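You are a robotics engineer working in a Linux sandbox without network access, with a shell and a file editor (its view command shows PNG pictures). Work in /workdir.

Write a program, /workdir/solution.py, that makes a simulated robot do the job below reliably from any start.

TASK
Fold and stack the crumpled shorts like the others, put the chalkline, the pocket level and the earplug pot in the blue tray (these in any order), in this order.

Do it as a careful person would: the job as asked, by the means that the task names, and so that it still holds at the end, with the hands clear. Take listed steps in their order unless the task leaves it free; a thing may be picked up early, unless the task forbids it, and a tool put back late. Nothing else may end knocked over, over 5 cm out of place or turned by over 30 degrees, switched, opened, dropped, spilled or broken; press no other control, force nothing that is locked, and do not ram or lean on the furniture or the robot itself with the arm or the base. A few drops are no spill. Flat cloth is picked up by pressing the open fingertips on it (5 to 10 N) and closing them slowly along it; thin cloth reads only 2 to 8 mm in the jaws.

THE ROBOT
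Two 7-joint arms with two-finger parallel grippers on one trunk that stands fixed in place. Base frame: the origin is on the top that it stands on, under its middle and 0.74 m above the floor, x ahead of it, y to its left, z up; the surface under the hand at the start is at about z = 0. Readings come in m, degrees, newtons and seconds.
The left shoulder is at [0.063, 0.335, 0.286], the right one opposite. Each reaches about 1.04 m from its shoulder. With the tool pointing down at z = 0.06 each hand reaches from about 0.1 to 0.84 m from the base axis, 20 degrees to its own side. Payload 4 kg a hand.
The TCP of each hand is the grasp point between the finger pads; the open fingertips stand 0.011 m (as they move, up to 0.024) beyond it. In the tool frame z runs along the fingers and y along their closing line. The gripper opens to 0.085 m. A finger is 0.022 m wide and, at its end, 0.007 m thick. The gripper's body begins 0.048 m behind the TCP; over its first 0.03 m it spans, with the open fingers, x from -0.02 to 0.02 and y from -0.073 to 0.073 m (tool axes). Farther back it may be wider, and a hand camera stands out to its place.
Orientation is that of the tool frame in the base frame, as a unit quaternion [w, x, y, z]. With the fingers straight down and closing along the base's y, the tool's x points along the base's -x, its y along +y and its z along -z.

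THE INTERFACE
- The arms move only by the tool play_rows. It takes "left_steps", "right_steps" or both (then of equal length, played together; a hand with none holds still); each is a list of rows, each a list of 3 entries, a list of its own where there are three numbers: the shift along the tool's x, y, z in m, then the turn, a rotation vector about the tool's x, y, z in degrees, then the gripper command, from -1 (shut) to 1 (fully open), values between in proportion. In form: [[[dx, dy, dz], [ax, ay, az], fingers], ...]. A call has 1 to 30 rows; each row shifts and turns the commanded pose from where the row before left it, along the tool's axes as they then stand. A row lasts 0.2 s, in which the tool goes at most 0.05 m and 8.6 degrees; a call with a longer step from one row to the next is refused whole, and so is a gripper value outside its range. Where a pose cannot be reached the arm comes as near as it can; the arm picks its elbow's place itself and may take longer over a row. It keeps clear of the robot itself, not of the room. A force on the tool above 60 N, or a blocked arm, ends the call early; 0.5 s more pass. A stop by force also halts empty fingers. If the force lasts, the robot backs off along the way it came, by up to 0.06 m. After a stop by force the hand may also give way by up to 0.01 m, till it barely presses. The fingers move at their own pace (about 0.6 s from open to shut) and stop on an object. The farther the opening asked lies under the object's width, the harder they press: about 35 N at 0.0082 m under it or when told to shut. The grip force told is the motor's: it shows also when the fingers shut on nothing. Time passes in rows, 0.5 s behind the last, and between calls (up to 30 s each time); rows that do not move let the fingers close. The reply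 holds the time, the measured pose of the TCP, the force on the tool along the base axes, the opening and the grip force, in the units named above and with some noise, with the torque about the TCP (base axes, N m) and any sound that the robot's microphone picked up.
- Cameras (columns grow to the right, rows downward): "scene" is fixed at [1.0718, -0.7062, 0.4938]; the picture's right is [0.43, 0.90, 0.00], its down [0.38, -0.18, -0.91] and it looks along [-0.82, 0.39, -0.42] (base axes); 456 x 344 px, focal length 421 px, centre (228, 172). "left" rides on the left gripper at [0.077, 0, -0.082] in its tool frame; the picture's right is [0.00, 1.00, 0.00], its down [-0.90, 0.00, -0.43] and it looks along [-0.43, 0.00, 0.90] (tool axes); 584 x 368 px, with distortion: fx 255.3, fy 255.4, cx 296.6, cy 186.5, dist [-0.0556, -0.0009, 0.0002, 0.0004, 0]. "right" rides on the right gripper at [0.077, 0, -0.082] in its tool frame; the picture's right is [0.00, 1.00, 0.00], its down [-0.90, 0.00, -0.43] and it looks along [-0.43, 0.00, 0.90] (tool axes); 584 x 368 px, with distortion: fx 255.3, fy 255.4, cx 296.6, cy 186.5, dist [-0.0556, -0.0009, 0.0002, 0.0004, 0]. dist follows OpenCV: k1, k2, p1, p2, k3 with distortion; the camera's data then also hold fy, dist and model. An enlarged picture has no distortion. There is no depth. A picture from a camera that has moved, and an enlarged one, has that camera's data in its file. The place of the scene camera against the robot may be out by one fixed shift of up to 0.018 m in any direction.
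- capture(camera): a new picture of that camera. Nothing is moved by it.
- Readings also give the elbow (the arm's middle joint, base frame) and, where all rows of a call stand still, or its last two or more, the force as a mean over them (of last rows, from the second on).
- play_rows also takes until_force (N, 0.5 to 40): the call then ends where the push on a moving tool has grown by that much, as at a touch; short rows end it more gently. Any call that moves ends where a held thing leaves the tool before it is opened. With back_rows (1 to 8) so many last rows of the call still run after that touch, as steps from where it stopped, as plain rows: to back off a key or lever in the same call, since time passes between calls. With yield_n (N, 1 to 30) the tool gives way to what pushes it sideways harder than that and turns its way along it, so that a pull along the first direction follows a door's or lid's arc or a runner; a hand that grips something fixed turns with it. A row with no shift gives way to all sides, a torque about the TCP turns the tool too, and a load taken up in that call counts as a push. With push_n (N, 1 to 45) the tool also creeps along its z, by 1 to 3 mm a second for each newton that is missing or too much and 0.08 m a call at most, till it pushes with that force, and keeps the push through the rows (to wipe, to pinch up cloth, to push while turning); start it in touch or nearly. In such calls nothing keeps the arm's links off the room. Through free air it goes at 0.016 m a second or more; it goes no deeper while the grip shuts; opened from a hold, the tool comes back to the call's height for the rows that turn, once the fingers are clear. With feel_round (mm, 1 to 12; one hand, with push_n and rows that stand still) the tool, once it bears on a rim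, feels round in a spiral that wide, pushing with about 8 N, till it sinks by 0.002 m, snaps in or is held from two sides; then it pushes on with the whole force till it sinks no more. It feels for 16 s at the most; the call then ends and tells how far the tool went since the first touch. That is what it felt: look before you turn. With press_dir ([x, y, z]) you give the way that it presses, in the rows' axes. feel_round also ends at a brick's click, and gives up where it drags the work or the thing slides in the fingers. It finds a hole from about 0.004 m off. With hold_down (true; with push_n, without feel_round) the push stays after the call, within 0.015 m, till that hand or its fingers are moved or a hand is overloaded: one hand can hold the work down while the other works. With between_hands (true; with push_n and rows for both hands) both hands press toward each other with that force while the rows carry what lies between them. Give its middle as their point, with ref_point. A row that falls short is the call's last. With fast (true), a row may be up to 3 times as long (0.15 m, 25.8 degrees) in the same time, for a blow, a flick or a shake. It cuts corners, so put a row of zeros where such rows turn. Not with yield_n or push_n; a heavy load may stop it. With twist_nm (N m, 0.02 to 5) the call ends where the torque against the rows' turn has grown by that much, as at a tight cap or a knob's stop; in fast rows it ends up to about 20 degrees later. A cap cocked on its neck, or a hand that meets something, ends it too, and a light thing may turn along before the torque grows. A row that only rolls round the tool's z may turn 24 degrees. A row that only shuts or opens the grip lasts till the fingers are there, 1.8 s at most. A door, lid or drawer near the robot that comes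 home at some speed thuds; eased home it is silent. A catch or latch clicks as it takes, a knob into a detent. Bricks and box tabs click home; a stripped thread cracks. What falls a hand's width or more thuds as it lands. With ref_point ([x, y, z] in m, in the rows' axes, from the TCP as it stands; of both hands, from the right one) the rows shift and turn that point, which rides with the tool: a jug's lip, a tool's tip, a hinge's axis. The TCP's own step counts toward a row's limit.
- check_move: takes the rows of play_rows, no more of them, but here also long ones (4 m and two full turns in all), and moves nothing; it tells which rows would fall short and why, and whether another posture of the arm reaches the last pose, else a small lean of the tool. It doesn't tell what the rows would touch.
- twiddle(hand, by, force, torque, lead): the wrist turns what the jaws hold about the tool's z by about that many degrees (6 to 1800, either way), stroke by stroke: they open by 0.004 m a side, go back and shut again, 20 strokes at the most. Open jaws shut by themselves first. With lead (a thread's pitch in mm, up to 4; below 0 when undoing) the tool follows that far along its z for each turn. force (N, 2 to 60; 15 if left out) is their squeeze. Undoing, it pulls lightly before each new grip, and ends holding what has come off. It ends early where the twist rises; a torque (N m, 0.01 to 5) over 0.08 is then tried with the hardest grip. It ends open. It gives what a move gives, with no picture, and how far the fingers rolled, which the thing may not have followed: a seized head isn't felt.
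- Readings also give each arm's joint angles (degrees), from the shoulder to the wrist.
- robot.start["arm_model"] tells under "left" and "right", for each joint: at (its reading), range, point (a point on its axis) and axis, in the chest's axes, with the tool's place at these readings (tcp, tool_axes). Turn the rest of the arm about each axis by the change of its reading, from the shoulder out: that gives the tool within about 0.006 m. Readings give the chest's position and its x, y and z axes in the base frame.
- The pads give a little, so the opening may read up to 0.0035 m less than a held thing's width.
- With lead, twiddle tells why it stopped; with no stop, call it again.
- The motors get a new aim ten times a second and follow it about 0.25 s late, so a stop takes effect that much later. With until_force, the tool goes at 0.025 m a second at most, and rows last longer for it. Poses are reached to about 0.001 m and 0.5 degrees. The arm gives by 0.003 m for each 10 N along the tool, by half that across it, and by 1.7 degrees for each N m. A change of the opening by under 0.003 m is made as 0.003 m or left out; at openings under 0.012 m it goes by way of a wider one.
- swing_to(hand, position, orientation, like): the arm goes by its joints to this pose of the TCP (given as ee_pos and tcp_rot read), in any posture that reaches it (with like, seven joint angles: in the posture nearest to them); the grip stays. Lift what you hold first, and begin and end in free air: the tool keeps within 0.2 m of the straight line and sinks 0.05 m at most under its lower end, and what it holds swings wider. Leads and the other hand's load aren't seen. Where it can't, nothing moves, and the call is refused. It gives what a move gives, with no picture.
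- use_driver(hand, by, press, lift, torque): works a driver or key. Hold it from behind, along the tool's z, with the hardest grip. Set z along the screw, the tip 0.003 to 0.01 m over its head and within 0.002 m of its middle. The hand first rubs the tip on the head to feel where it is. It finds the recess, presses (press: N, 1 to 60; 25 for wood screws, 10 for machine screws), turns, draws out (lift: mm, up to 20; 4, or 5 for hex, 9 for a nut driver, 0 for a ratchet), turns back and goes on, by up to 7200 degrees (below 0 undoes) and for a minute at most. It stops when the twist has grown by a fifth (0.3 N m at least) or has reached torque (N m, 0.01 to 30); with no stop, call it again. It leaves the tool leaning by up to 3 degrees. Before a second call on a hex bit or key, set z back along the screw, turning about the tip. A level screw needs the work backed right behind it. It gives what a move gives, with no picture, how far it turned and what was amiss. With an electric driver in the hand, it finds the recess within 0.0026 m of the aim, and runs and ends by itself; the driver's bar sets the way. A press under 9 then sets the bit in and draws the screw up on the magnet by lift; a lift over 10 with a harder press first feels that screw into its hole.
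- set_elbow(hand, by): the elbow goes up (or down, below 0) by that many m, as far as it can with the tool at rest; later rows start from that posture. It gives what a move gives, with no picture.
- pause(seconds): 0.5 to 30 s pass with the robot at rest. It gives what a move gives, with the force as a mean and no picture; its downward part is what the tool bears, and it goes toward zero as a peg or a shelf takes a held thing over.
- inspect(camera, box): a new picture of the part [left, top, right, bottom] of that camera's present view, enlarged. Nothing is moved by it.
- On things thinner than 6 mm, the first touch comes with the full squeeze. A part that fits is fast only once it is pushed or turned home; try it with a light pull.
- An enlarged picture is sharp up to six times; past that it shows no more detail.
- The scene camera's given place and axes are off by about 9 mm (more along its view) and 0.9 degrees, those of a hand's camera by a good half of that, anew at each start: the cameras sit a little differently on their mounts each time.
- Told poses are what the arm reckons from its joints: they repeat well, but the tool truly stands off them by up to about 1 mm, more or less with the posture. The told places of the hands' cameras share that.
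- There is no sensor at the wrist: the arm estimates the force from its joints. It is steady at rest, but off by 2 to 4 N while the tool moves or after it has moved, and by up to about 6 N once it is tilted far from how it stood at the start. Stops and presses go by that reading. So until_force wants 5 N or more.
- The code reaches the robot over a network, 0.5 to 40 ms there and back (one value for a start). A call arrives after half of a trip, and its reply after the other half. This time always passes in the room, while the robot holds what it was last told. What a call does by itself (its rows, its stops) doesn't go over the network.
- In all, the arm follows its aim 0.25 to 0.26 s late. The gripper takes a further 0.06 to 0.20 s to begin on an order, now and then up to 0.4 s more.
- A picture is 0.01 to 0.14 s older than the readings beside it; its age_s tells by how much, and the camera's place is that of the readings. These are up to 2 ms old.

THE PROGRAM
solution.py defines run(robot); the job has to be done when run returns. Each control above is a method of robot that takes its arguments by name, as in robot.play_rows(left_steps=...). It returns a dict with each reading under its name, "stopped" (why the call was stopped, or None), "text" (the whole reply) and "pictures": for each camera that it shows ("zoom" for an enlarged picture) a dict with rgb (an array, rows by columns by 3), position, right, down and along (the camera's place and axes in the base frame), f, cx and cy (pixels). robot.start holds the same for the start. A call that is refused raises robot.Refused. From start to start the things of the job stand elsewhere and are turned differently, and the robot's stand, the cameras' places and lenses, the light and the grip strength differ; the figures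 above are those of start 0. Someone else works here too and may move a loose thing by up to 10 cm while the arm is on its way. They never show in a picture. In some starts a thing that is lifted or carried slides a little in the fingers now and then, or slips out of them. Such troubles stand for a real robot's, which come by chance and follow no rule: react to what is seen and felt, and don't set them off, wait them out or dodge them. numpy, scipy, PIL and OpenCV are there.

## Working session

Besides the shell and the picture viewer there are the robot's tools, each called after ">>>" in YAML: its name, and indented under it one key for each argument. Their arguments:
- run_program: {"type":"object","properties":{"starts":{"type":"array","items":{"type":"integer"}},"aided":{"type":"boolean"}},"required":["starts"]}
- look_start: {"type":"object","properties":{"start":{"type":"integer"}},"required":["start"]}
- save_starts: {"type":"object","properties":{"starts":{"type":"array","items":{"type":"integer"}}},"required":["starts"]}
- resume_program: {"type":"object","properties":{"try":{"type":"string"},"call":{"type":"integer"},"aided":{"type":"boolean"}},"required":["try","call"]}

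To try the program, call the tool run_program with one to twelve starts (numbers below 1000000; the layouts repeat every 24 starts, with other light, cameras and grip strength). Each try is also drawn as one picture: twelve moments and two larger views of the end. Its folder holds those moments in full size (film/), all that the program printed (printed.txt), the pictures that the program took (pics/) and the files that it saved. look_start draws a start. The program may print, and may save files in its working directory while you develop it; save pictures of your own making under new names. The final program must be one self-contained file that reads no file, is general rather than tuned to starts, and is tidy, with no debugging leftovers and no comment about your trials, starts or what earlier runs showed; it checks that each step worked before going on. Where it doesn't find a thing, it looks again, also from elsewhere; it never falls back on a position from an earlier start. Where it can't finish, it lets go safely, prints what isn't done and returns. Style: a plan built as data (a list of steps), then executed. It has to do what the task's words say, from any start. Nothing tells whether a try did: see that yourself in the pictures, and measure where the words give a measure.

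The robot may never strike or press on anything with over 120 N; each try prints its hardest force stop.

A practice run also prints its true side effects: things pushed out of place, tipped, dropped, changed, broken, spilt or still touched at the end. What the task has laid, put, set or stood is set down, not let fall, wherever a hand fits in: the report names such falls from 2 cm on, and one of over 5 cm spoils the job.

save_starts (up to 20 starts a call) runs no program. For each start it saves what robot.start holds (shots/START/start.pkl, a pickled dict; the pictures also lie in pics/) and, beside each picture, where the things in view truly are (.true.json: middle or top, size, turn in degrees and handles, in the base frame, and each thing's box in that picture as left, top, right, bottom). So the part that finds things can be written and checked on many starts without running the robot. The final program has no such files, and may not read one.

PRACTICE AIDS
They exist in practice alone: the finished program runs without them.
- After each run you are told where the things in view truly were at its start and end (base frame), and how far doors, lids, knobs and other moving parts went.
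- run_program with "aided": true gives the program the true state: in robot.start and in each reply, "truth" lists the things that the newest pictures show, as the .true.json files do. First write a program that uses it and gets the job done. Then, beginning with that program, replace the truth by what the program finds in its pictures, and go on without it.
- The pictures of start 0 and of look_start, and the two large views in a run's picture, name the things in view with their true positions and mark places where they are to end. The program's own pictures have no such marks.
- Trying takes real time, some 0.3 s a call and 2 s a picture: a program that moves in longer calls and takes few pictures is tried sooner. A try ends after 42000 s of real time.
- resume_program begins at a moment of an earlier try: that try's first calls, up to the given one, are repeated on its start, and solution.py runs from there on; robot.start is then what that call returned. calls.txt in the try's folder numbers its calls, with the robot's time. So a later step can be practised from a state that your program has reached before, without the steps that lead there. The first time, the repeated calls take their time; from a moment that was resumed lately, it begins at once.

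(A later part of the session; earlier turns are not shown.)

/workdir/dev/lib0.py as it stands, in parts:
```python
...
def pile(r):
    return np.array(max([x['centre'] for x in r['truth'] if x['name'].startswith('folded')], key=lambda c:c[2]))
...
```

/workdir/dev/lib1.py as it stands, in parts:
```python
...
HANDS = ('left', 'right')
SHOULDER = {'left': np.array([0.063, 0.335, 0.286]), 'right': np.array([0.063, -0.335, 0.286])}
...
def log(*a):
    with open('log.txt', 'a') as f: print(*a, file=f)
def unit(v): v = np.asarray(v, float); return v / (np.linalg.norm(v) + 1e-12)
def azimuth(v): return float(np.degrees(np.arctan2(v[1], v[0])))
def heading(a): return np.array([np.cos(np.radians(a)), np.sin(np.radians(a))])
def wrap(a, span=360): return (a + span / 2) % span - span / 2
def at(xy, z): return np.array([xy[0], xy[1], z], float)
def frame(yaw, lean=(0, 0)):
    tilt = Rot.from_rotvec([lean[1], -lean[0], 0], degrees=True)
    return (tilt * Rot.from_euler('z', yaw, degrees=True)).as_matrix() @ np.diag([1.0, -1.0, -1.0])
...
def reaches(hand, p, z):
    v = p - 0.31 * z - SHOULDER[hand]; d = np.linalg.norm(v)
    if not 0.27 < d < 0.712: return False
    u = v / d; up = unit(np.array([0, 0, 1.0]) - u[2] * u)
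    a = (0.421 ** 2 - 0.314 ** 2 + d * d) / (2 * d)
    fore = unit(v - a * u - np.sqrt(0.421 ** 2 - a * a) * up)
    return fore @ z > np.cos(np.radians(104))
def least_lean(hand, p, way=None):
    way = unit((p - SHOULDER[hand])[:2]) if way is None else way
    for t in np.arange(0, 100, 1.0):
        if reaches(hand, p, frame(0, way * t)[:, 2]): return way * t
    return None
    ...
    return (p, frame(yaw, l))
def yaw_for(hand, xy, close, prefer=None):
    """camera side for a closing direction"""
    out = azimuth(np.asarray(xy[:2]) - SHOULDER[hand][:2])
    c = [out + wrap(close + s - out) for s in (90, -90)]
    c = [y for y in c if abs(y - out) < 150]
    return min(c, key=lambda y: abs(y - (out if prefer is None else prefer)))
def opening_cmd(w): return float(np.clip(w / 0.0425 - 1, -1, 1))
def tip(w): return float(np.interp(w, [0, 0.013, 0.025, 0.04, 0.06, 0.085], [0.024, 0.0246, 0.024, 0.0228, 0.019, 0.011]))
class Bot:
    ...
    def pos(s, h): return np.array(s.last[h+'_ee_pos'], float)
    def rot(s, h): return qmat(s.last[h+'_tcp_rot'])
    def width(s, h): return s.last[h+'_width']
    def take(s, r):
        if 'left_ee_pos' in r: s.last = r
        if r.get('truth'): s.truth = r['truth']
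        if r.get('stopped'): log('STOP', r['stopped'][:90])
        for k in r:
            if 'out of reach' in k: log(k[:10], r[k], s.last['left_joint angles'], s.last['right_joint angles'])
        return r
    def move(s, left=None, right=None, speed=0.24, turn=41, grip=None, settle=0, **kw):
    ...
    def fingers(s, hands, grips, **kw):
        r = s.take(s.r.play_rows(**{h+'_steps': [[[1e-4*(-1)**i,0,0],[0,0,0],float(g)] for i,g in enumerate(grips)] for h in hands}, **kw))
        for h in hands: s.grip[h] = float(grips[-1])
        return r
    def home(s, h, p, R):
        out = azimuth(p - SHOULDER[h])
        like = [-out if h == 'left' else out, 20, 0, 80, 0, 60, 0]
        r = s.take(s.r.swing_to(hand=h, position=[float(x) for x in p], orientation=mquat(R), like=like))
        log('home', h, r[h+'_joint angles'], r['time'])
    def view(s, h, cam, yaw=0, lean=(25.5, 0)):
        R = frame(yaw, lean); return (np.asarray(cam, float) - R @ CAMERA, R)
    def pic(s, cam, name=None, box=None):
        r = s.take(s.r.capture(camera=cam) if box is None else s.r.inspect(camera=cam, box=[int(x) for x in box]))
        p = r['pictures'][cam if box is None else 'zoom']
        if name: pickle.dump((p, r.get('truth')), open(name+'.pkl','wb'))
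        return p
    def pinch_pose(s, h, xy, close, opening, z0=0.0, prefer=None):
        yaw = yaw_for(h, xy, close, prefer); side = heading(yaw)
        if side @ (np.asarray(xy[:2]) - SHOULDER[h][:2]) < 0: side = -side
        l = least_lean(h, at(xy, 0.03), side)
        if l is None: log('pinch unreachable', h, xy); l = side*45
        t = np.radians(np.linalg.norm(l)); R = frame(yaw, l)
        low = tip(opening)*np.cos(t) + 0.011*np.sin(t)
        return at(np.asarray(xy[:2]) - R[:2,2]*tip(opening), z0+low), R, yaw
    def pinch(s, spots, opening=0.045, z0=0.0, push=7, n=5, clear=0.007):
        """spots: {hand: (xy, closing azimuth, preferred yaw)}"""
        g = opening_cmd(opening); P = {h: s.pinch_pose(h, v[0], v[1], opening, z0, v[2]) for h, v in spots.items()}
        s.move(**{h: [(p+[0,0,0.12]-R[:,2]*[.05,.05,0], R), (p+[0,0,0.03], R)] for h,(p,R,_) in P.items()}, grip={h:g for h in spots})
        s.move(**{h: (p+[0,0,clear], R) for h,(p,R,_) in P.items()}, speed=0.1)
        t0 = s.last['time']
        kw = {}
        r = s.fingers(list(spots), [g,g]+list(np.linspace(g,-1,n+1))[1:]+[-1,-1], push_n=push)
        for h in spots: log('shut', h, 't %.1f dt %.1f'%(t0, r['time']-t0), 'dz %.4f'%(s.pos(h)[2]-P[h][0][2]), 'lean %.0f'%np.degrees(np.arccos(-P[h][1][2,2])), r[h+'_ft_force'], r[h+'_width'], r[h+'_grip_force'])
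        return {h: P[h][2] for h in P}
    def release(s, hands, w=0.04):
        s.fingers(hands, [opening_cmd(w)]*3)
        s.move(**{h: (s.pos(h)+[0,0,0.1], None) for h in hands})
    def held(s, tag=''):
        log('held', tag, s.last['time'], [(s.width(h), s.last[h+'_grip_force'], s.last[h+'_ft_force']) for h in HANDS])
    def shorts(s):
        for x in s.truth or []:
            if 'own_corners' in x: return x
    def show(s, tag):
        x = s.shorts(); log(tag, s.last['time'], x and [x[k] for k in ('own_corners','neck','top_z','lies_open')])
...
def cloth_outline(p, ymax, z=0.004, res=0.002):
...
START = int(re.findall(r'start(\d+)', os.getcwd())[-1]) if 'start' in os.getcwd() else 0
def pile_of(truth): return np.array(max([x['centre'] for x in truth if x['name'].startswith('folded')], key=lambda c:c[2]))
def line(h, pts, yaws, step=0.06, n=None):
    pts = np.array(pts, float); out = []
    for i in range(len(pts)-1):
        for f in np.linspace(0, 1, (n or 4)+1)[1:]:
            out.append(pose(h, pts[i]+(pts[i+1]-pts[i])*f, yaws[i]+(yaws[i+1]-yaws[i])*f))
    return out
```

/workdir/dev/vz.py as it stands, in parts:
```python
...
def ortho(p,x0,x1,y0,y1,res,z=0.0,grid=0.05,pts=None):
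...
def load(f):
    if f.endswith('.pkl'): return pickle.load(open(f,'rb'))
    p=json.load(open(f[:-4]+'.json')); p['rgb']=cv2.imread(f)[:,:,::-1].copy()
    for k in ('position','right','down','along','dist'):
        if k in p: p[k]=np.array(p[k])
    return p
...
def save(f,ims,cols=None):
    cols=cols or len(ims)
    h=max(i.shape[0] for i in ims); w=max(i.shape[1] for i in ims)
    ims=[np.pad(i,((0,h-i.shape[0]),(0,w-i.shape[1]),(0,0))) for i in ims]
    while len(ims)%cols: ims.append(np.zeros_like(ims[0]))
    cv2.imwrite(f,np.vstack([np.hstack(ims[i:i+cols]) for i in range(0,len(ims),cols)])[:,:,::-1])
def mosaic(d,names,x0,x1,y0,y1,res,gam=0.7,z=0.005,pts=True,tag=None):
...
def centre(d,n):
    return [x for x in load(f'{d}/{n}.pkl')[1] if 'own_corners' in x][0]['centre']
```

```bash
cd /workdir; cat dev/e4.py; cat dev/vz.py; cat mk.py; ls runs
```

```text
def survey(b, P, name, y=None):
    b.move(left=[pose('left',[0.35,P[1]+0.05,0.35],0)], right=[b.view('right',[0.36,P[1]-0.5 if y is None else y,0.66],0,(24,0))], grip={'left':1,'right':1})
    p=b.pic('right',name); b.show(name); return p
def lay2(b, P, yaws, d, L, xe=0.22):
    yc=P[1]-0.47; l0=b.pos('left'); r0=b.pos('right')
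    path=[(0.55,L*0.6,0.85),(0.66,L+0.05,1),(0.66,L-0.03,1),(0.55,L*0.55,1),(xe+0.12,0.08,1),(xe,0.035,1)]
    W={}
    for h,sg,p0 in (('left',1,l0),('right',-1,r0)):
        pts=[p0,p0+[0,0,0.08]]+[[x,yc+sg*d/2*f,z] for x,z,f in path]
        ye=90 if yaws[h]>0 else -90
        W[h]=line(h,pts,[yaws[h],yaws[h]]+[ye]*6)
    b.move(left=W['left'][:12],right=W['right'][:12],settle=3); b.held('up'); b.pic('scene'); b.show('hang2')
    b.move(left=W['left'][12:],right=W['right'][12:],speed=0.2); b.held('down')
    b.release(HANDS)
def run(robot):
    b = Bot(robot); P = pile_of(b.truth); v=VAR[START]
    x = b.shorts(); c = np.array(x['own_corners'][3]); m=np.array(x['centre'])
    a = wrap(azimuth(c-m)+178.1)
    def hp(dx,dy): return c[:2]+heading(a)*dx+heading(a+90)*dy
    b.home('left',*pose('left',[0.35,P[1]+0.05,0.35],0))
    b.home('right',*b.view('right',[0.42,m[1]+0.05,0.45],0,(15,0)))
    b.pic('right','heap')
    W1,F=hp(0.006,-0.002),hp(0.012,0.088)
    if v[0]=='A':
        y=b.pinch({'right':(F,a+v[1],-90)},opening=0.04)['right']; p0=b.pos('right')
        Fe=np.array([0.40,P[1]-0.48])
        b.move(right=line('right',[p0,p0+[-0.03,0.05,0.04],at(Fe,0.06),at(Fe+[0,0.02],0.035)],[y,y,y+v[2],y+v[2]]),speed=0.2); b.held()
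        b.release(['right']); Fe=b.pos('right')[:2]
    else:
        y=b.pinch({'right':(W1 if v[0]=='B' else F,a+v[1],-90)},opening=0.04)['right']; p0=b.pos('right')
        y2=y+v[2]
        b.move(right=line('right',[p0,p0+[-0.02,0.02,0.15],[0.52,P[1]-0.8,0.66],[0.52,P[1]-0.62,0.33],[0.52,P[1]-0.3,0.07],[0.52,P[1]-0.24,0.035]],[y,y,y2,y2,y2,y2])); b.held()
        b.release(['right']); Fe=b.pos('right')[:2]
    p=survey(b,P,'s1',P[1]-0.55); C=cloth_outline(p,P[1]-0.18); ctr=C.mean(0)
    k=np.array(b.shorts()['own_corners'])[:,:2]
    def tipof(q,r=0.05):
        n=C[np.linalg.norm(C-q,axis=1)<r]
        if len(n)<5: return q,unit(ctr-q)
        t=n[np.argmax((n-ctr)@unit(q-ctr))]; return t,unit(C[np.linalg.norm(C-t,axis=1)<0.05].mean(0)-t)
    t1,d1=tipof(Fe)
    t2,d2=tipof(C[np.argmax(np.linalg.norm(C-t1,axis=1))]) if v[0]=='B' else tipof(k[3],0.03)
    log('grips',t1,azimuth(d1),t2,azimuth(d2))
    for i,q in enumerate((t1,t2,ctr)):
        U,V=project(p,at(q,0)); b.pic('right','z%d'%i,box=np.clip([U-58,V-37,U+58,V+37],0,[584,368,584,368]))
    b.move(left=pose('left',at(t1+[0,0.1],0.25),-90),right=pose('right',at(t2,0.25),-90))
    ys=b.pinch({'left':(t1+d1*0.014,0 if v[0]!='B' else 10,-90),'right':(t2+d2*0.014,azimuth(d2) if v[0]!='B' else azimuth(d2)+45,-90)},opening=0.045)
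    if v[0]=='B':
        l0,r0=b.pos('left'),b.pos('right'); yl=P[1]-0.2
        W={h:line(h,[p0,p0+[0,0,0.1],[0.6,yy,0.44],[0.62,yy,0.36],[0.42,yy,0.1],[0.3,yy,0.04]],[ys[h]]*6) for h,p0,yy in (('left',l0,yl-0.03),('right',r0,yl-0.65))}
        b.move(**W); b.held(); b.release(HANDS)
    else: lay2(b,P,ys,0.265,0.5)
    p=survey(b,P,'s2')
    for i,(cx,cy) in enumerate([(235,60),(350,60),(235,135),(350,135),(235,210),(350,210)]): b.pic('right','y%d'%i,box=[cx-60,cy-38,cx+60,cy+38])
VAR={1:('A',0,0),2:('A',0,-40),3:('A',0,40),7:('A',-30,0),
     5:('B',0,0),6:('B',0,90),8:('B',0,180),13:('B',0,-50),
     10:('C',0,80),14:('C',0,140),15:('C',0,20),16:('C',0,-50)}
import pickle, numpy as np, cv2, json
def proj(p,P):
    P=np.asarray(P,float)-np.asarray(p['position'])
    a=P@np.asarray(p['along']); u=P@np.asarray(p['right'])/a; v=P@np.asarray(p['down'])/a
    r2=u*u+v*v
    k=p.get('dist',np.zeros(5))
    s=1+k[0]*r2+k[1]*r2*r2
    U=(u*s+2*k[2]*u*v+k[3]*(r2+2*u*u))*p['f']+p['cx']; V=(v*s+k[2]*(r2+2*v*v)+2*k[3]*u*v)*p.get('fy',p['f'])+p['cy']
    bad=(a<0)|(r2>3)
    return np.where(bad,-10,U),np.where(bad,-10,V)
def ortho(p,x0,x1,y0,y1,res,z=0.0,grid=0.05,pts=None):
    xs=np.arange(x1,x0,-res); ys=np.arange(y1,y0,-res)
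    X,Y=np.meshgrid(xs,ys,indexing='ij')
    U,V=proj(p,np.stack([X,Y,np.full_like(X,z)],-1))
    im=cv2.remap(p['rgb'],U.astype('f4'),V.astype('f4'),cv2.INTER_CUBIC)
    if grid:
        for x in np.arange(np.ceil(x0/grid),x1/grid)*grid:
            r=int(round((x1-x)/res)); cv2.putText(im,'%.2f'%x,(0,r+4),0,0.4,(255,255,0),1)
            for y in np.arange(np.ceil(y0/grid),y1/grid)*grid:
                c=int(round((y1-y)/res)); cv2.circle(im,(c,r),1,(255,255,255),-1)
        for y in np.arange(np.ceil(y0/grid),y1/grid)*grid:
            if grid/res>35 or round(y/grid)%2==0: cv2.putText(im,'%.2f'%y,(int((y1-y)/res)-15,10),0,0.4,(255,255,0),1)
    for i,q in enumerate(pts if pts is not None else []):
        c=(int(round((y1-q[1])/res)),int(round((x1-q[0])/res)))
        cv2.circle(im,c,3,(255,0,0),-1); cv2.putText(im,str(i),(c[0]+4,c[1]),0,0.5,(255,80,80),1)
    return im
def load(f):
    if f.endswith('.pkl'): return pickle.load(open(f,'rb'))
    p=json.load(open(f[:-4]+'.json')); p['rgb']=cv2.imread(f)[:,:,::-1].copy()
    for k in ('position','right','down','along','dist'):
        if k in p: p[k]=np.array(p[k])
    return p
def keypts(t):
    for x in t or []:
        if 'own_corners' in x: return x['own_corners']+[x['neck']]
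def save(f,ims,cols=None):
    cols=cols or len(ims)
    h=max(i.shape[0] for i in ims); w=max(i.shape[1] for i in ims)
    ims=[np.pad(i,((0,h-i.shape[0]),(0,w-i.shape[1]),(0,0))) for i in ims]
    while len(ims)%cols: ims.append(np.zeros_like(ims[0]))
    cv2.imwrite(f,np.vstack([np.hstack(ims[i:i+cols]) for i in range(0,len(ims),cols)])[:,:,::-1])
def mosaic(d,names,x0,x1,y0,y1,res,gam=0.7,z=0.005,pts=True,tag=None):
    out=None
    for n in names:
        p,t=load(f'{d}/{n}.pkl'); im=ortho(p,x0,x1,y0,y1,res,z,grid=0)
        m=cv2.erode((im.sum(2)>0).astype('u1'),np.ones((5,5)))>0
        if out is None: out=im
        else: out[m]=im[m]
    out=np.clip(255*(out/np.percentile(out,97))**gam,0,255).astype('u1')
    for i,q in enumerate((keypts(t) or []) if pts else []):
        c=(int(round((y1-q[1])/res)),int(round((x1-q[0])/res))); cv2.circle(out,c,2,(255,0,0),-1); cv2.putText(out,str(i),(c[0]+4,c[1]),0,0.45,(255,40,40),1)
    if tag: cv2.putText(out,tag,(4,16),0,0.55,(0,0,255),2)
    return out
def centre(d,n):
    return [x for x in load(f'{d}/{n}.pkl')[1] if 'own_corners' in x][0]['centre']
import sys, cv2, numpy as np
# usage: mk.py out cols width files...
out,cols,w=sys.argv[1],int(sys.argv[2]),int(sys.argv[3])
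ims=[cv2.imread(f) for f in sys.argv[4:]]
ims=[cv2.resize(i,(w,int(i.shape[0]*w/i.shape[1])),interpolation=cv2.INTER_AREA if i.shape[1]>w else cv2.INTER_CUBIC) for i in ims]
h=max(i.shape[0] for i in ims)
for i,f in zip(ims,sys.argv[4:]): cv2.putText(i,f.split('/')[-1][:-4],(4,16),0,0.5,(0,255,255),1)
ims=[np.pad(i,((0,h-i.shape[0]),(0,0),(0,0))) for i in ims]
while len(ims)%cols: ims.append(np.zeros_like(ims[0]))
cv2.imwrite(out,np.vstack([np.hstack(ims[i:i+cols]) for i in range(0,len(ims),cols)]))
002_start1
004_start1
005_start3
005_start6
006_start0
006_start1
006_start10
006_start11
006_start2
006_start3
006_start4
006_start5
006_start6
006_start7
006_start8
006_start9
007_start1
007_start10
007_start13
007_start14
007_start15
007_start16
007_start2
007_start3
007_start5
007_start6
007_start7
007_start8
```

View /workdir/start0/pics/000_scene.png

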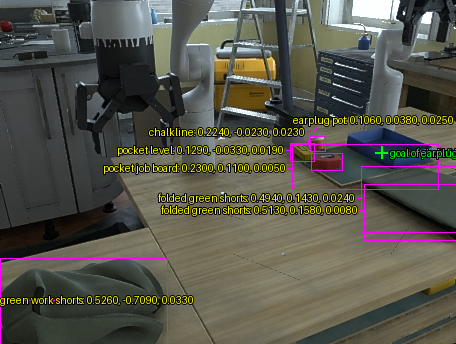

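```bash
cd /workdir; cat > t.py <<'E'
import sys; sys.path.insert(0,'dev')
from vz import *
ims=[]
for s in (8,6,10,14):
    d=f'runs/007_start{s}'
    for n in ('s1','s2'):
        c=centre(d,n)
        ims.append(mosaic(d,[n],0.1,0.8,c[1]-0.45,c[1]+0.45,0.0018,tag=f'{s} {n}'))
save('v/a.png',ims,4)
E
python t.py; python - <<'E'
import json,glob
for f in sorted(glob.glob('/workdir/shots/0/pics/*scene*.true.json')):
    for x in json.load(open(f)) if isinstance(json.load(open(f)),list) else json.load(open(f)).items(): print(x)
E
```

```text
('time_s', 0.0)
('things', [{'name': 'green work shorts', 'centre': [0.526, -0.709, 0.033], 'corners': [[0.396, -0.679, 0.01], [0.523, -0.836, 0.001], [0.635, -0.645, 0.011], [0.506, -0.575, 0.007]], 'top_z': 0.123, 'own_corners': [[0.578, -0.705, 0.001], [0.543, -0.591, 0.001], [0.435, -0.606, 0.003], [0.447, -0.757, 0.003]], 'lies_open': 0.18, 'neck': [0.49, -0.638, 0.001], 'box': [0, 258, 167, 344]}, {'name': 'chalkline', 'centre': [0.224, -0.023, 0.023], 'size': [0.082, 0.05, 0.028], 'yaw': -97.0, 'tilt': 0, 'foot_top_z': [0.009, 0.037], 'box': [311, 153, 342, 170]}, {'name': 'blue tray', 'top': [0.23, 0.195, 0.013], 'size': [0.18, 0.14], 'yaw': 0.0}, {'name': 'pocket level', 'centre': [0.129, -0.033, 0.019], 'size': [0.09, 0.032, 0.02], 'yaw': 173.0, 'tilt': 0, 'foot_top_z': [0.009, 0.029], 'box': [290, 143, 314, 161]}, {'name': 'earplug pot', 'centre': [0.106, 0.038, 0.025], 'size': [0.042, 0.042, 0.04], 'yaw': 72.0, 'tilt': 20, 'foot_top_z': [-0.003, 0.053], 'box': [310, 136, 325, 151]}, {'name': 'folded green shorts', 'centre': [0.494, 0.143, 0.024], 'size': [0.317, 0.278, 0.016], 'yaw': 91.0, 'tilt': 0, 'foot_top_z': [0.016, 0.032], 'box': [361, 166, 456, 232]}, {'name': 'folded green shorts', 'centre': [0.513, 0.158, 0.008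], 'size': [0.317, 0.278, 0.016], 'yaw': 89.0, 'tilt': 0, 'foot_top_z': [-0.003, 0.018], 'box': [364, 184, 456, 240]}, {'name': 'pocket job board', 'centre': [0.23, 0.11, 0.005], 'size': [0.22, 0.34, 0.009], 'yaw': 0.0, 'tilt': 0, 'foot_top_z': [0.0, 0.009], 'box': [292, 144, 438, 189]}])
```

View /workdir/v/a.png

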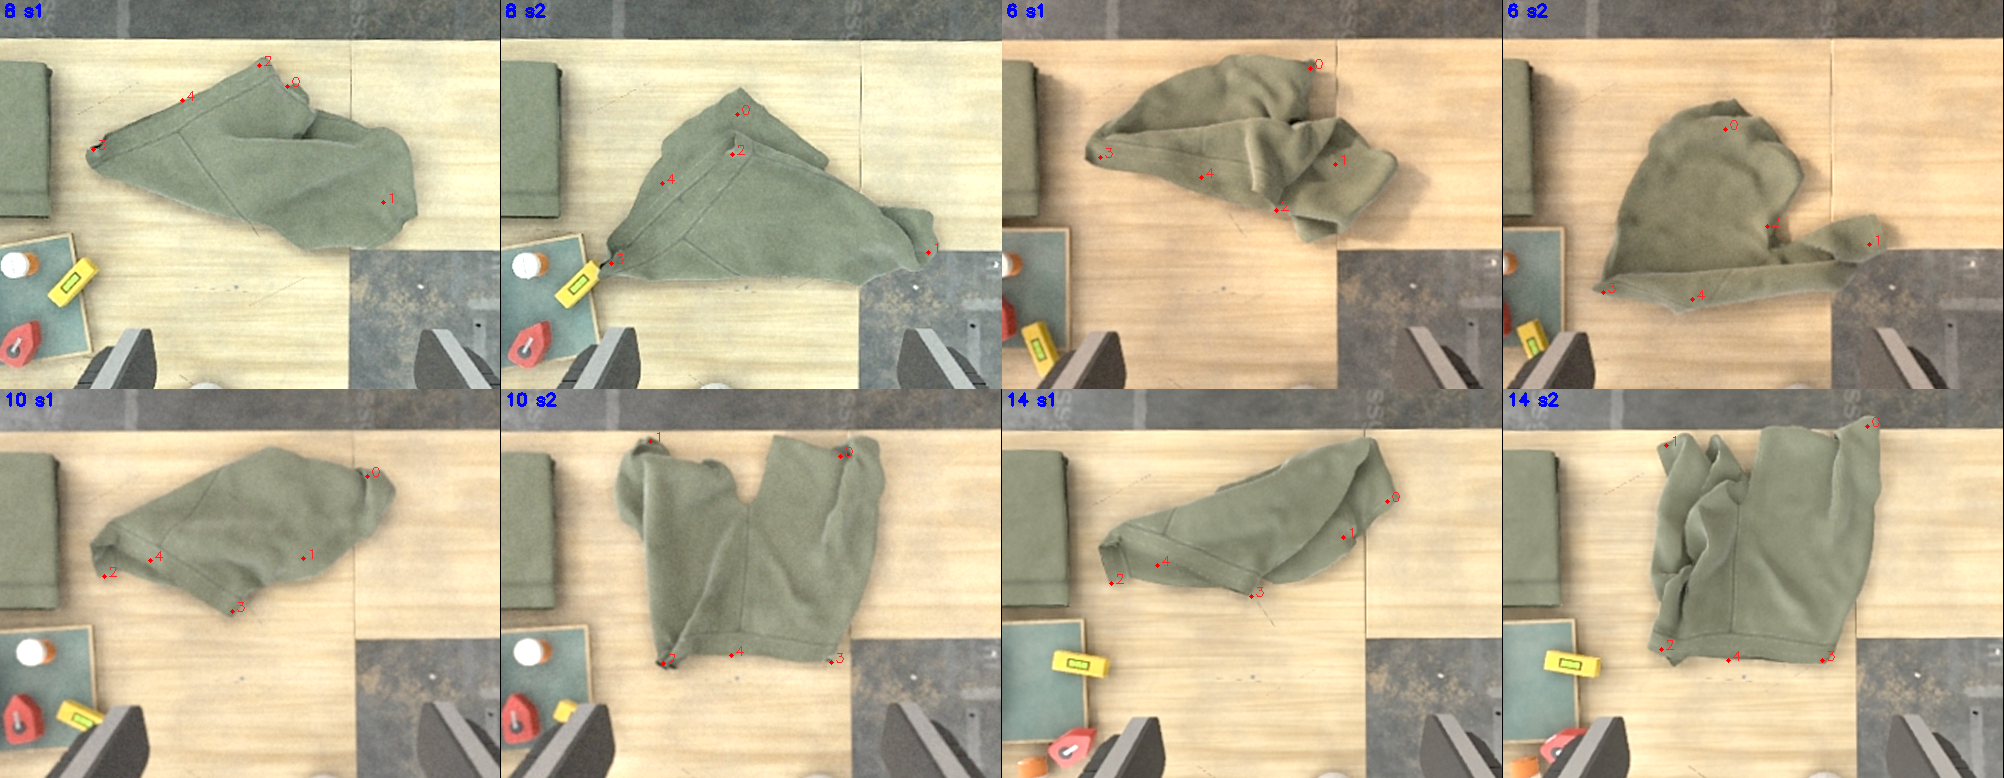

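```bash
cd /workdir; ls runs/004_start1 runs/005_start3 runs/005_start6 runs/006_start0 | head -90 | tr '\n' ' '
```

```text
runs/004_start1: a.pkl az.pkl b.pkl bz.pkl c.pkl calls.txt d.pkl dz.pkl e.pkl f.pkl film film.png fz.pkl g.pkl h.pkl pics printed.txt solution.py  runs/005_start3: a.pkl b.pkl c.pkl calls.txt d.pkl film film.png pics printed.txt solution.py  runs/005_start6: a.pkl b.pkl c.pkl calls.txt d.pkl film film.png pics printed.txt solution.py  runs/006_start0: a.pkl b.pkl c.pkl calls.txt d.pkl film film.png pics printed.txt solution.py 
```

```bash
cd /workdir; cat > t.py <<'E'
import sys,glob; sys.path.insert(0,'dev')
from vz import *
for f in sorted(glob.glob('runs/004_start1/*.pkl')):
    p=load(f); p=p[0] if isinstance(p,tuple) else p
    print(f,np.round(p['position'],2),np.round(p['along'],2),round(p['f']))
for s in range(24):
    st=pickle.load(open(f'shots/{s}/start.pkl','rb')); print(s,np.round(st['left_ee_pos'],2),end='; ')
E
python t.py
```

```text
runs/004_start1/a.pkl [0.49 0.12 0.45] [ 0.17 -0.01 -0.99] 255
runs/004_start1/az.pkl [0.49 0.12 0.45] [ 0.17 -0.01 -0.99] 442
runs/004_start1/b.pkl [ 0.5  -0.62  0.39] [ 0.13 -0.   -0.99] 255
runs/004_start1/bz.pkl [ 0.5  -0.62  0.39] [ 0.13 -0.   -0.99] 402
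runs/004_start1/c.pkl [0.45 0.38 0.26] [ 0.28 -0.48 -0.83] 255
runs/004_start1/d.pkl [ 0.52 -0.43  0.25] [ 0.15 -0.58 -0.8 ] 255
runs/004_start1/dz.pkl [ 0.52 -0.43  0.25] [ 0.15 -0.58 -0.8 ] 402
runs/004_start1/e.pkl [0.25 0.2  0.22] [ 0.71 -0.   -0.7 ] 255
runs/004_start1/f.pkl [ 0.3  -0.66  0.2 ] [ 0.71 -0.   -0.7 ] 255
runs/004_start1/fz.pkl [ 0.3  -0.66  0.2 ] [ 0.71 -0.   -0.7 ] 402
runs/004_start1/g.pkl [0.29 0.04 0.57] [ 0.23 -0.   -0.97] 255
runs/004_start1/h.pkl [ 0.38 -0.46  0.56] [ 0.24  0.   -0.97] 255
0 [ 0.46 -0.    0.37]; 1 [ 0.46 -0.03  0.37]; 2 [0.45 0.11 0.32]; 3 [ 0.45 -0.07  0.37]; 4 [ 0.46 -0.06  0.37]; 5 [0.37 0.09 0.37]; 6 [0.36 0.1  0.36]; 7 [0.43 0.16 0.37]; 8 [ 0.46 -0.05  0.37]; 9 [ 0.54 -0.01  0.29]; 10 [0.43 0.15 0.3 ]; 11 [ 0.46 -0.    0.37]; 12 [0.44 0.13 0.32]; 13 [0.36 0.11 0.36]; 14 [0.45 0.09 0.31]; 15 [0.44 0.14 0.32]; 16 [0.44 0.14 0.29]; 17 [0.44 0.14 0.33]; 18 [ 0.46 -0.03  0.37]; 19 [ 0.46 -0.03  0.37]; 20 [0.45 0.09 0.28]; 21 [ 0.46 -0.03  0.37]; 22 [ 0.45 -0.08  0.34]; 23 [0.36 0.11 0.36]; 
```

```bash
cd /workdir; cat > t.py <<'E'
import sys,glob; sys.path.insert(0,'dev')
from vz import *
ims=[]
def L(f):
    p=load(f); return p[0] if isinstance(p,tuple) else p
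g=lambda im: np.clip(255*(im/np.percentile(im,90))**0.8,0,255).astype('u1')
ims.append(g(ortho(L('runs/004_start1/a.pkl'),0.36,0.74,-0.02,0.44,0.0007,0.028)))
ims.append(g(cv2.resize(L('runs/004_start1/c.pkl')['rgb'],None,fx=1.45,fy=1.45,interpolation=cv2.INTER_CUBIC)))
ims.append(g(cv2.resize(L('runs/004_start1/e.pkl')['rgb'],None,fx=1.45,fy=1.45,interpolation=cv2.INTER_CUBIC)))
save('v/a.png',ims,3)
E
python t.py; grep -o '"name": "folded[^}]*' shots/1/pics/*left.true.json | cut -c1-150
```

```text
"name": "folded green shorts", "centre": [0.544, 0.194, 0.024], "size": [0.317, 0.278, 0.016], "yaw": 91.0, "tilt": 0, "foot_top_z": [0.016, 0.032], "
"name": "folded green shorts", "centre": [0.563, 0.208, 0.008], "size": [0.317, 0.278, 0.016], "yaw": 89.0, "tilt": 0, "foot_top_z": [-0.003, 0.018], 
```

View /workdir/v/a.png

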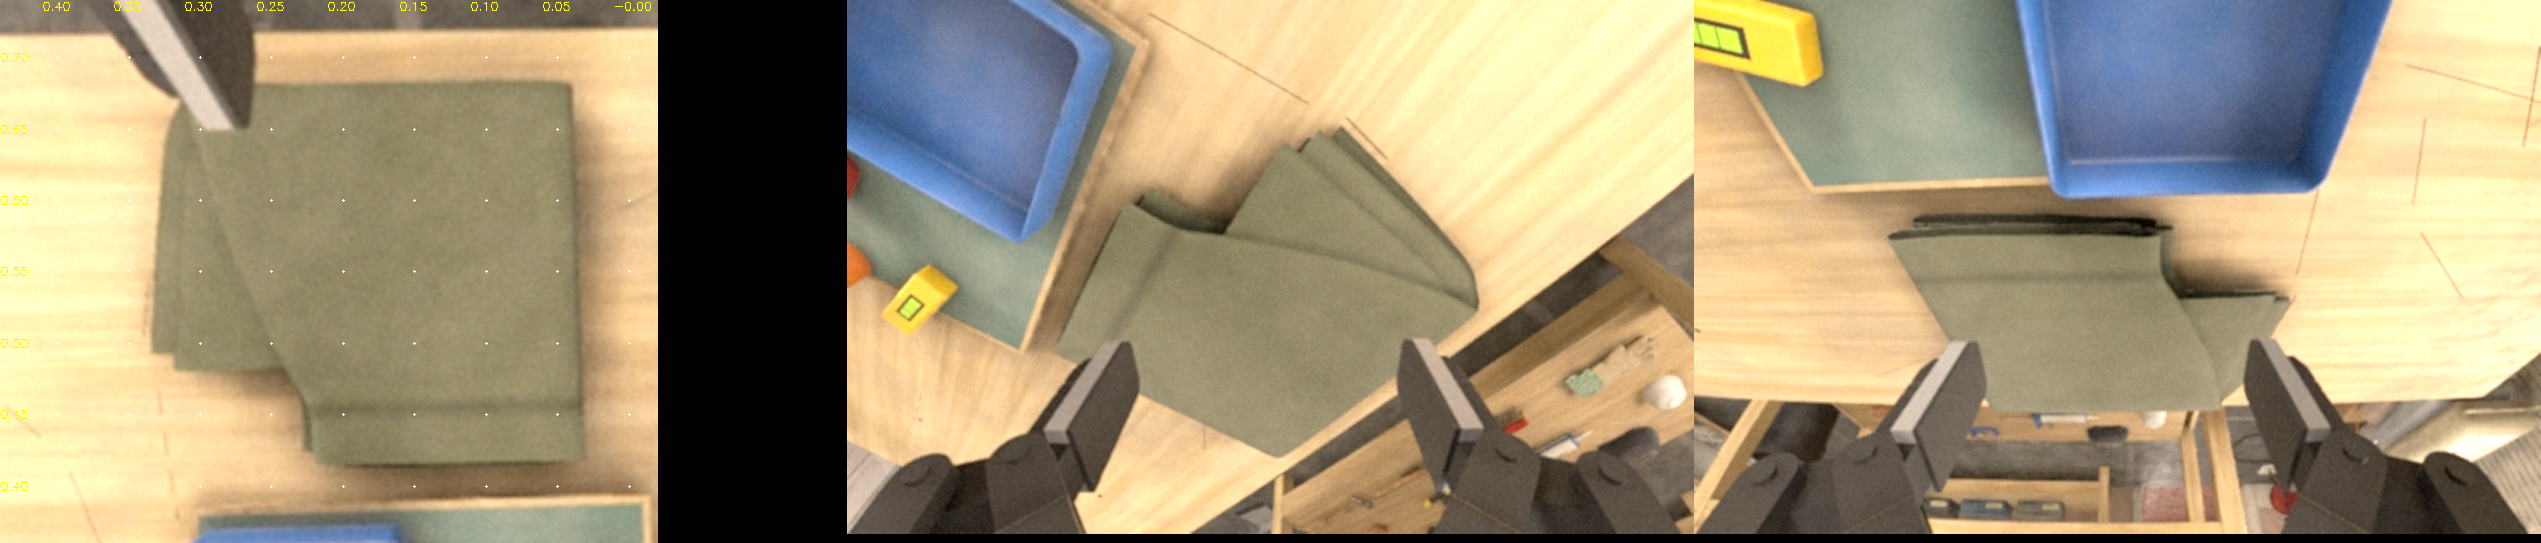

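```bash
cd /workdir; python - <<'E'
s=open('dev/lib1.py').read()
a=s.index('def least_lean'); b=s.index('def yaw_for')
s=s[:a]+'''def least_lean(hand, tip_at, way=None, want=(0, 0)):
    way = unit((tip_at - SHOULDER[hand])[:2]) if way is None else way
    for t in sorted(np.arange(-50, 100, 1.0), key=abs):
        l = np.asarray(want, float) + way * t; z = frame(0, l)[:, 2]
        if reaches(hand, tip_at - 0.024 * z, z): return l
    return None
def pose(hand, p, yaw, want=(0, 0)):
    """pose with the shut fingertips at p"""
    p = np.asarray(p, float); l = least_lean(hand, p, None, want)
    if l is None: log('unreachable', hand, p); l = unit((p - SHOULDER[hand])[:2]) * 75
    R = frame(yaw, l); return (p - 0.024 * R[:, 2], R)
'''+s[b:]
s=s.replace("0.27 < d < 0.712","0.285 < d < 0.712")
s=s.replace("    def width(s, h)","    def tip(s, h): return s.pos(h) + 0.024 * s.rot(h)[:, 2]\n    def width(s, h)")
s=s.replace("l = least_lean(h, at(xy, 0.03), side)","l = least_lean(h, at(xy, 0.005), side)")
s=s.replace("np.arccos(-P[h][1][2,2])","np.arccos(min(1,-P[h][1][2,2]))")
s=s.replace("r = s.fingers(list(spots), [g,g]+list(np.linspace(g,-1,n+1))[1:]+[-1,-1], push_n=push)",
"""pat = [[g,g]+list(np.linspace(g,-1,n+1))[1:]+[-1,-1], [g,g]+list(np.linspace(g,opening_cmd(0.02),4))[1:]+[-1,-1,-1], [g,g,-1,-1,-1,-1]][s.pattern]
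        r = s.fingers(list(spots), pat, push_n=push)""")
a=s.index('def line(')
s=s[:a]+'''def line(h, pts, yaws, wants=None, n=4):
    pts = np.array(pts, float); out = []; wants = np.zeros((len(pts), 2)) if wants is None else np.array(wants, float)
    for i in range(len(pts)-1):
        for f in np.linspace(0, 1, n+1)[1:]:
            mix = lambda a: a[i]+(a[i+1]-a[i])*f
            out.append(pose(h, mix(pts), mix(yaws), mix(wants)))
    return out
'''
s=s.replace("""    def release(s, hands, w=0.04):
        s.fingers(hands, [opening_cmd(w)]*3)
        s.move(**{h: (s.pos(h)+[0,0,0.1], None) for h in hands})""","""    def release(s, hands, w=0.035):
        s.fingers(hands, [opening_cmd(w)]*3)
        s.move(**{h: (s.pos(h)+[0,0,0.05]-0.05*s.rot(h)[:,2], None) for h in hands})
    def stretch(s, most, back=0.006):
        l, r = s.pos('left'), s.pos('right'); d = s.tip('left')-s.tip('right'); e = unit(d)*(most-np.linalg.norm(d))/2
        q = s.move(left=(l+e, None), right=(r-e, None), speed=0.025, until_force=6)
        span = np.linalg.norm(s.tip('left')-s.tip('right')); log('span %.3f'%span, bool(q['stopped'])); s.held('taut')
        return span - back""")
s=s.replace("if r.get('stopped'): log('STOP', r['stopped'][:90])","if r.get('stopped'): log('STOP', r['stopped'][:60])")
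open('dev/lib2.py','w').write(s)
E
cat > dev/e5.py <<'E'
def survey(b, P, name, y=None):
    b.move(left=[pose('left',[0.35,P[1]+0.05,0.33],-45)], right=[b.view('right',[0.36,P[1]-0.5 if y is None else y,0.66],0,(24,0))], grip={'left':1,'right':1})
    p=b.pic('right',name); b.show(name); return p
def corner(C, q, r=0.035):
    """sharpest outline point near q and the direction into the cloth"""
    n=len(C); k=14; A=np.roll(C,k,0)-C; B=np.roll(C,-k,0)-C
    cr=A[:,0]*B[:,1]-A[:,1]*B[:,0]; sg=np.sign(np.median(cr[np.abs(cr)>np.percentile(np.abs(cr),50)]))
    d=np.linalg.norm(C-q,axis=1); s=np.linalg.norm(A+B,axis=1)*np.where(cr*sg>0,1,-1)-0.3*d
    if d.min()>r: return np.array(q), unit(C.mean(0)-q)
    i=np.argmax(np.where(d<r,s,-9)); return C[i], unit(unit(A[i])+unit(B[i]))
def run(robot):
    b = Bot(robot); P = pile_of(b.truth); v=VAR[START]; b.pattern=v[2]; py=P[1]; edge=P[0]+0.185
    x = b.shorts(); c = np.array(x['own_corners'][3]); m=np.array(x['centre'])
    a = wrap(azimuth(c-m)+178.1)
    b.home('left',*pose('left',[0.35,py+0.05,0.33],-45))
    b.home('right',*b.view('right',[0.42,m[1]+0.05,0.45],0,(15,0)))
    b.pic('right','heap')
    y=b.pinch({'right':(c[:2]+heading(a)*0.006+heading(a+90)*-0.002,a,-90)},opening=0.04)['right']; p0=b.tip('right'); y2=v[0]; xl=edge-0.24
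    b.move(right=line('right',[p0,p0+[-0.02,0.02,0.15],[xl,py-0.8,0.66],[xl,py-0.62,0.31],[xl,py-0.3,0.05],[xl,py-0.24,0.012]],[y,y,y2,y2,y2,y2])); b.held()
    b.release(['right'])
    p=survey(b,P,'s1',py-0.55); C=cloth_outline(p,py-0.18); k=np.array(b.shorts()['own_corners'])[:,:2]
    (t1,d1),(t2,d2)=corner(C,k[3]),corner(C,k[2],0.025); log('grips',t1,azimuth(d1),t2,azimuth(d2))
    band=azimuth(k[3]-k[2]); side=np.sign(wrap(azimuth(C.mean(0)-(k[2]+k[3])/2)-band))
    c1,c2=band+180-side*48,band+side*48
    b.move(left=pose('left',at(t1+[0,0.1],0.22),-45),right=pose('right',at(t2,0.22),-90))
    ys=b.pinch({'left':(t1+heading(c1)*0.012,c1,-40),'right':(t2+heading(c2)*0.012,c2,-100)},opening=0.04)
    yc=py-0.475; xe=edge-0.47; Y=lambda h,d: yc+(d/2 if h=='left' else -d/2)
    b.move(**{h:line(h,[b.tip(h),b.tip(h)+[0,0,0.1],[edge-0.1,Y(h,0.3),0.52]],[ys[h],ys[h],-90]) for h in HANDS})
    d=b.stretch(0.38); d=min(d,0.355); b.pic('scene'); b.show('hang2')
    kind=v[1]; t=np.radians(12 if kind in 'TE' else 0)
    if kind in 'PT': path=[(edge-0.03,0.5),(edge-0.03,0.42),(xe+0.05,0.05),(xe,0.012)]
    if kind in 'ED': path=[(edge+0.05,0.48),(edge+0.06,0.12),(edge-0.05,0.07),(xe,0.012)]
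    W={}
    for h in HANDS:
        pts=[b.tip(h)]
        for i,(xx,z) in enumerate(path):
            up=0 if h=='left' else d*np.sin(t); f=[0,0,1,1][i]
            pts.append([xx-up*f,Y('left',d)-(0 if h=='left' else d*np.cos(t)),z+up*(1-f)])
        W[h]=line(h,pts,[-90,-90,-90]+([-110,-135] if h=='left' else [-70,-45]))
    b.move(**W,speed=0.2); b.held('down'); b.pic('scene'); b.show('laid')
    b.release(['left'])
    if v[3]:
        b.release(['right']); p=survey(b,P,'s2'); C=cloth_outline(p,py-0.17); k=np.array(b.shorts()['own_corners'])[:,:2]
        t2,d2=corner(C,k[2]); ax=azimuth(k[3]-k[2])
        b.move(right=pose('right',at(t2,0.25),0)); y=b.pinch({'right':(t2+heading(ax-60)*0.016,ax,0)},opening=0.04)['right']; y2=y
        A=corner(C,k[3])[0]+heading(ax-120)*0.016
    else:
        A=b.tip('left')[:2]+[0,0]; b.move(left=pose('left',[0.35,py+0.05,0.33],-45)); y,y2=-45,45; A=np.array([xe,Y('left',d)])
    p0=b.tip('right'); mid=(p0[:2]+A)/2
    b.move(right=line('right',[p0,at(p0[:2]*.7+A*.3,0.1),at(p0[:2]*.3+A*.7,0.11),at(A,0.016)],[y,y*.7+y2*.3,y*.3+y2*.7,y2]),speed=0.2); b.held('BA')
    b.release(['right'])
    p=survey(b,P,'s3'); C=cloth_outline(p,py-0.17); k=np.array(b.shorts()['own_corners'])[:,:2]
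    (H,dh),(G,dg)=corner(C,k[0],0.05),corner(C,k[1],0.05); log('HG',H,azimuth(dh),G,azimuth(dg))
    b.move(right=pose('right',at(H,0.25),30)); y=b.pinch({'right':(H+dh*0.012,azimuth(dh),30)},opening=0.04)['right']
    y2=y+wrap(azimuth(dg)+180-azimuth(dh)); p0=b.tip('right'); G=G+dg*0.012
    b.move(right=line('right',[p0,at(p0[:2]*.75+G*.25,0.12),at(p0[:2]*.3+G*.7,0.13),at(G,0.018)],[y,y*.7+y2*.3,y*.3+y2*.7,y2]),speed=0.2); b.held('HG')
    b.release(['right'])
    p=survey(b,P,'s4'); C=cloth_outline(p,py-0.17); k=np.array(b.shorts()['own_corners'])[:,:2]
    A=corner(C,(k[2]+k[3])/2)[0]; G=corner(C,(k[0]+k[1])/2,0.05)[0]; e=unit(G-A); n=np.array([e[1],-e[0]]); ax=azimuth(e)
    b.move(left=pose('left',at(A+[0,0.08],0.2),0),right=pose('right',at(G,0.22),0))
    ys=b.pinch({'left':(A+e*0.018+n*0.014,ax+90,0),'right':(G-e*0.018+n*0.016,ax+90,0)},opening=0.045)
    A=np.array([xe,py-0.29]); e=heading(12); n=np.array([e[1],-e[0]]); L=0.40
    b.move(left=line('left',[b.tip('left'),at(A+n*0.1,0.17),at(A+n*0.17,0.27)],[ys['left'],12,12],[(0,0),n*30,n*45]),
           right=line('right',[b.tip('right'),at(A+e*L+n*0.1,0.2),at(A+e*L+n*0.2,0.32)],[ys['right'],12,12]))
    L=min(b.stretch(0.48),0.455); b.pic('scene'); b.show('hang3')
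    b.move(left=line('left',[b.tip('left'),at(A+n*0.21,0.17),at(A+n*0.03,0.03),at(A,0.014)],[12]*4,[n*45,n*45,n*30,n*30]),
           right=line('right',[b.tip('right'),at(A+e*L+n*0.28,0.24),at(A+e*L+n*0.04,0.035),at(A+e*L,0.014)],[12]*4,[n*0,n*0,n*20,n*30]),speed=0.18); b.held('laid3')
    b.release(HANDS)
    p=survey(b,P,'s5'); C=cloth_outline(p,py-0.17); x=b.shorts(); k=np.array(x['own_corners'])[:,:2]; N=np.array(x['neck'][:2])
    vv=unit((k[2]+k[3])/2-N); u=np.array([vv[1],-vv[0]]); U=(C-N)@u; V=(C-N)@vv
    u0=np.percentile(U[(V>0.04)&(V<0.14)&(U<0.1)],50); near=np.abs(U-u0-0.255)<0.01; v0,v1=V[near].min(),V[near].max(); log('cross',u0,v0,v1)
    S=N+u*(u0+0.262)+vv*(v1-0.02); K=N+u*(u0+0.262)+vv*(v0+0.02); ax=azimuth(u)
    b.move(left=pose('left',at(S+[0,0.05],0.2),-90),right=pose('right',at(K,0.22),-90))
    ys=b.pinch({'left':(S,ax,-90),'right':(K,ax,-90)},opening=v[4])
    y0=py-0.16+0.02; x1=P[0]+0.138; z=0.031; w=np.linalg.norm(S-K); W={}
    for h,yy in (('left',y0+w),('right',y0)):
        p0=b.tip(h); W[h]=line(h,[p0,p0+[0,0,0.3],[x1-0.28,yy,0.34],[x1-0.275,yy,z+0.245],[x1-0.23,yy,z+0.175],[x1-0.05,yy,z+0.03],[x1-0.015,yy,z+0.016]],[ys[h],ys[h]]+[-90]*5)
    b.move(**{h:W[h][:8] for h in HANDS},speed=0.2,settle=3); b.held('over'); b.pic('scene')
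    b.move(**{h:W[h][8:] for h in HANDS},speed=0.15); b.held('piled'); b.pic('scene')
    b.release(HANDS)
    b.move(left=b.view('left',[P[0]-0.1,py,0.5],0,(20,0)),right=pose('right',[0.45,py-0.5,0.3],0),grip={'left':1}); b.pic('left','s6'); b.show('s6'); log(b.shorts())
VAR={1:(90,'P',0,0,.045),2:(90,'T',1,0,.045),4:(90,'E',2,0,.045),7:(90,'D',0,1,.035),
     3:(60,'T',1,1,.035),5:(60,'E',2,1,.045),6:(75,'D',0,0,.035),10:(75,'P',1,1,.045),
     12:(105,'E',2,1,.035),14:(105,'T',0,0,.045),15:(120,'D',1,1,.045),17:(120,'P',2,0,.035)}
E
cat dev/lib2.py dev/e5.py > solution.py; python -c "import solution"; grep -n "own_corners" runs/007_start8/log.txt | head -2; grep s1 runs/007_start8/log.txt
```

```text
s1 44.8 [[[0.646, -0.483, 0.002], [0.437, -0.656, 0.002], [0.683, -0.432, 0.028], [0.531, -0.133, 0.017]], [0.62, -0.294, 0.004], 0.064, 0.49]
```

```bash
cd /workdir; sed -i 's/(H,dh),(G,dg)=corner(C,k\[0\],0.05),corner(C,k\[1\],0.05)/(H,dh),(G,dg)=corner(C,k[1],0.05),corner(C,k[0],0.05)/' dev/e5.py
cat > dev/mock.py <<'E'
"""kinematic stand-in, to catch exceptions: python dev/mock.py START pic.pkl"""
import sys, os, pickle, numpy as np
from scipy.spatial.transform import Rotation as Rot
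s=int(sys.argv[1]); sys.path.insert(0,'/workdir'); os.makedirs(f'/tmp/m_start{s}',exist_ok=True)
pic,truth=pickle.load(open(sys.argv[2],'rb')); st=pickle.load(open(f'/workdir/shots/{s}/start.pkl','rb'))
import json,glob
st['truth']=json.load(open(glob.glob(f'/workdir/shots/{s}/pics/*scene.true.json')[0]))['things']+json.load(open(glob.glob(f'/workdir/shots/{s}/pics/*left.true.json')[0]))['things']+json.load(open(glob.glob(f'/workdir/shots/{s}/pics/*right.true.json')[0]))['things']
os.chdir(f'/tmp/m_start{s}'); open('log.txt','w')
class M:
    class Refused(Exception): pass
    def __init__(m): m.start=st; m.s={k:v for k,v in st.items() if k not in('truth','pictures')}; m.s['stopped']=None
    def play_rows(m,**kw):
        for h in ('left','right'):
            rows=kw.get(h+'_steps')
            if not rows: continue
            assert len(rows)<=30; p=np.array(m.s[h+'_ee_pos'],float); q=m.s[h+'_tcp_rot']; R=Rot.from_quat([*q[1:],q[0]]); f=3 if kw.get('fast') else 1
            for d,a,g in rows:
                assert np.linalg.norm(d)<=0.05*f and np.linalg.norm(a)<=8.6*f and -1<=g<=1,(d,a,g); p=p+R.apply(d); R=R*Rot.from_rotvec(a,degrees=True)
            q=R.as_quat(); m.s[h+'_ee_pos']=p.tolist(); m.s[h+'_tcp_rot']=[q[3],*q[:3]]; n=len(rows); m.s[h+'_width']=max(0.004,(g+1)*.0425)
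        m.s['time']+=0.2*n+0.5; return dict(m.s)
    def swing_to(m,hand,position,orientation,like=None): m.s[hand+'_ee_pos']=position; m.s[hand+'_tcp_rot']=orientation; return dict(m.s)
    def capture(m,camera): return dict(m.s,pictures={camera:pic},truth=truth)
    def inspect(m,camera,box): return dict(m.s,pictures={'zoom':pic},truth=truth)
import solution; solution.run(M()); print(''.join(l[:110].rstrip()+'\n' for l in open('log.txt') if l.startswith(('unre','pinch un','short','s6'))))
E
cat dev/lib2.py dev/e5.py > solution.py; for s in 4 3 17; do python dev/mock.py $s runs/007_start8/s1.pkl; done
```

```text
s6 118.09999999999997 [[[0.646, -0.483, 0.002], [0.437, -0.656, 0.002], [0.683, -0.432, 0.028], [0.531, -0.133

s6 110.5 [[[0.646, -0.483, 0.002], [0.437, -0.656, 0.002], [0.683, -0.432, 0.028], [0.531, -0.133, 0.017]], [0
Traceback (most recent call last):
  File "/workdir/dev/mock.py", line 24, in <module>
    import solution; solution.run(M()); print(''.join(l[:110].rstrip()+'\n' for l in open('log.txt') if l.startswith(('unre','pinch un','short','s6'))))
                     ~~~~~~~~~~~~^^^^^
  File "/workdir/solution.py", line 235, in run
    u0=np.percentile(U[(V>0.04)&(V<0.14)&(U<0.1)],50); near=np.abs(U-u0-0.255)<0.01; v0,v1=V[near].min(),V[near].max(); log('cross',u0,v0,v1)
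                                                                                           ~~~~~~~~~~~^^
ValueError: zero-size array to reduction operation minimum which has no identity
```

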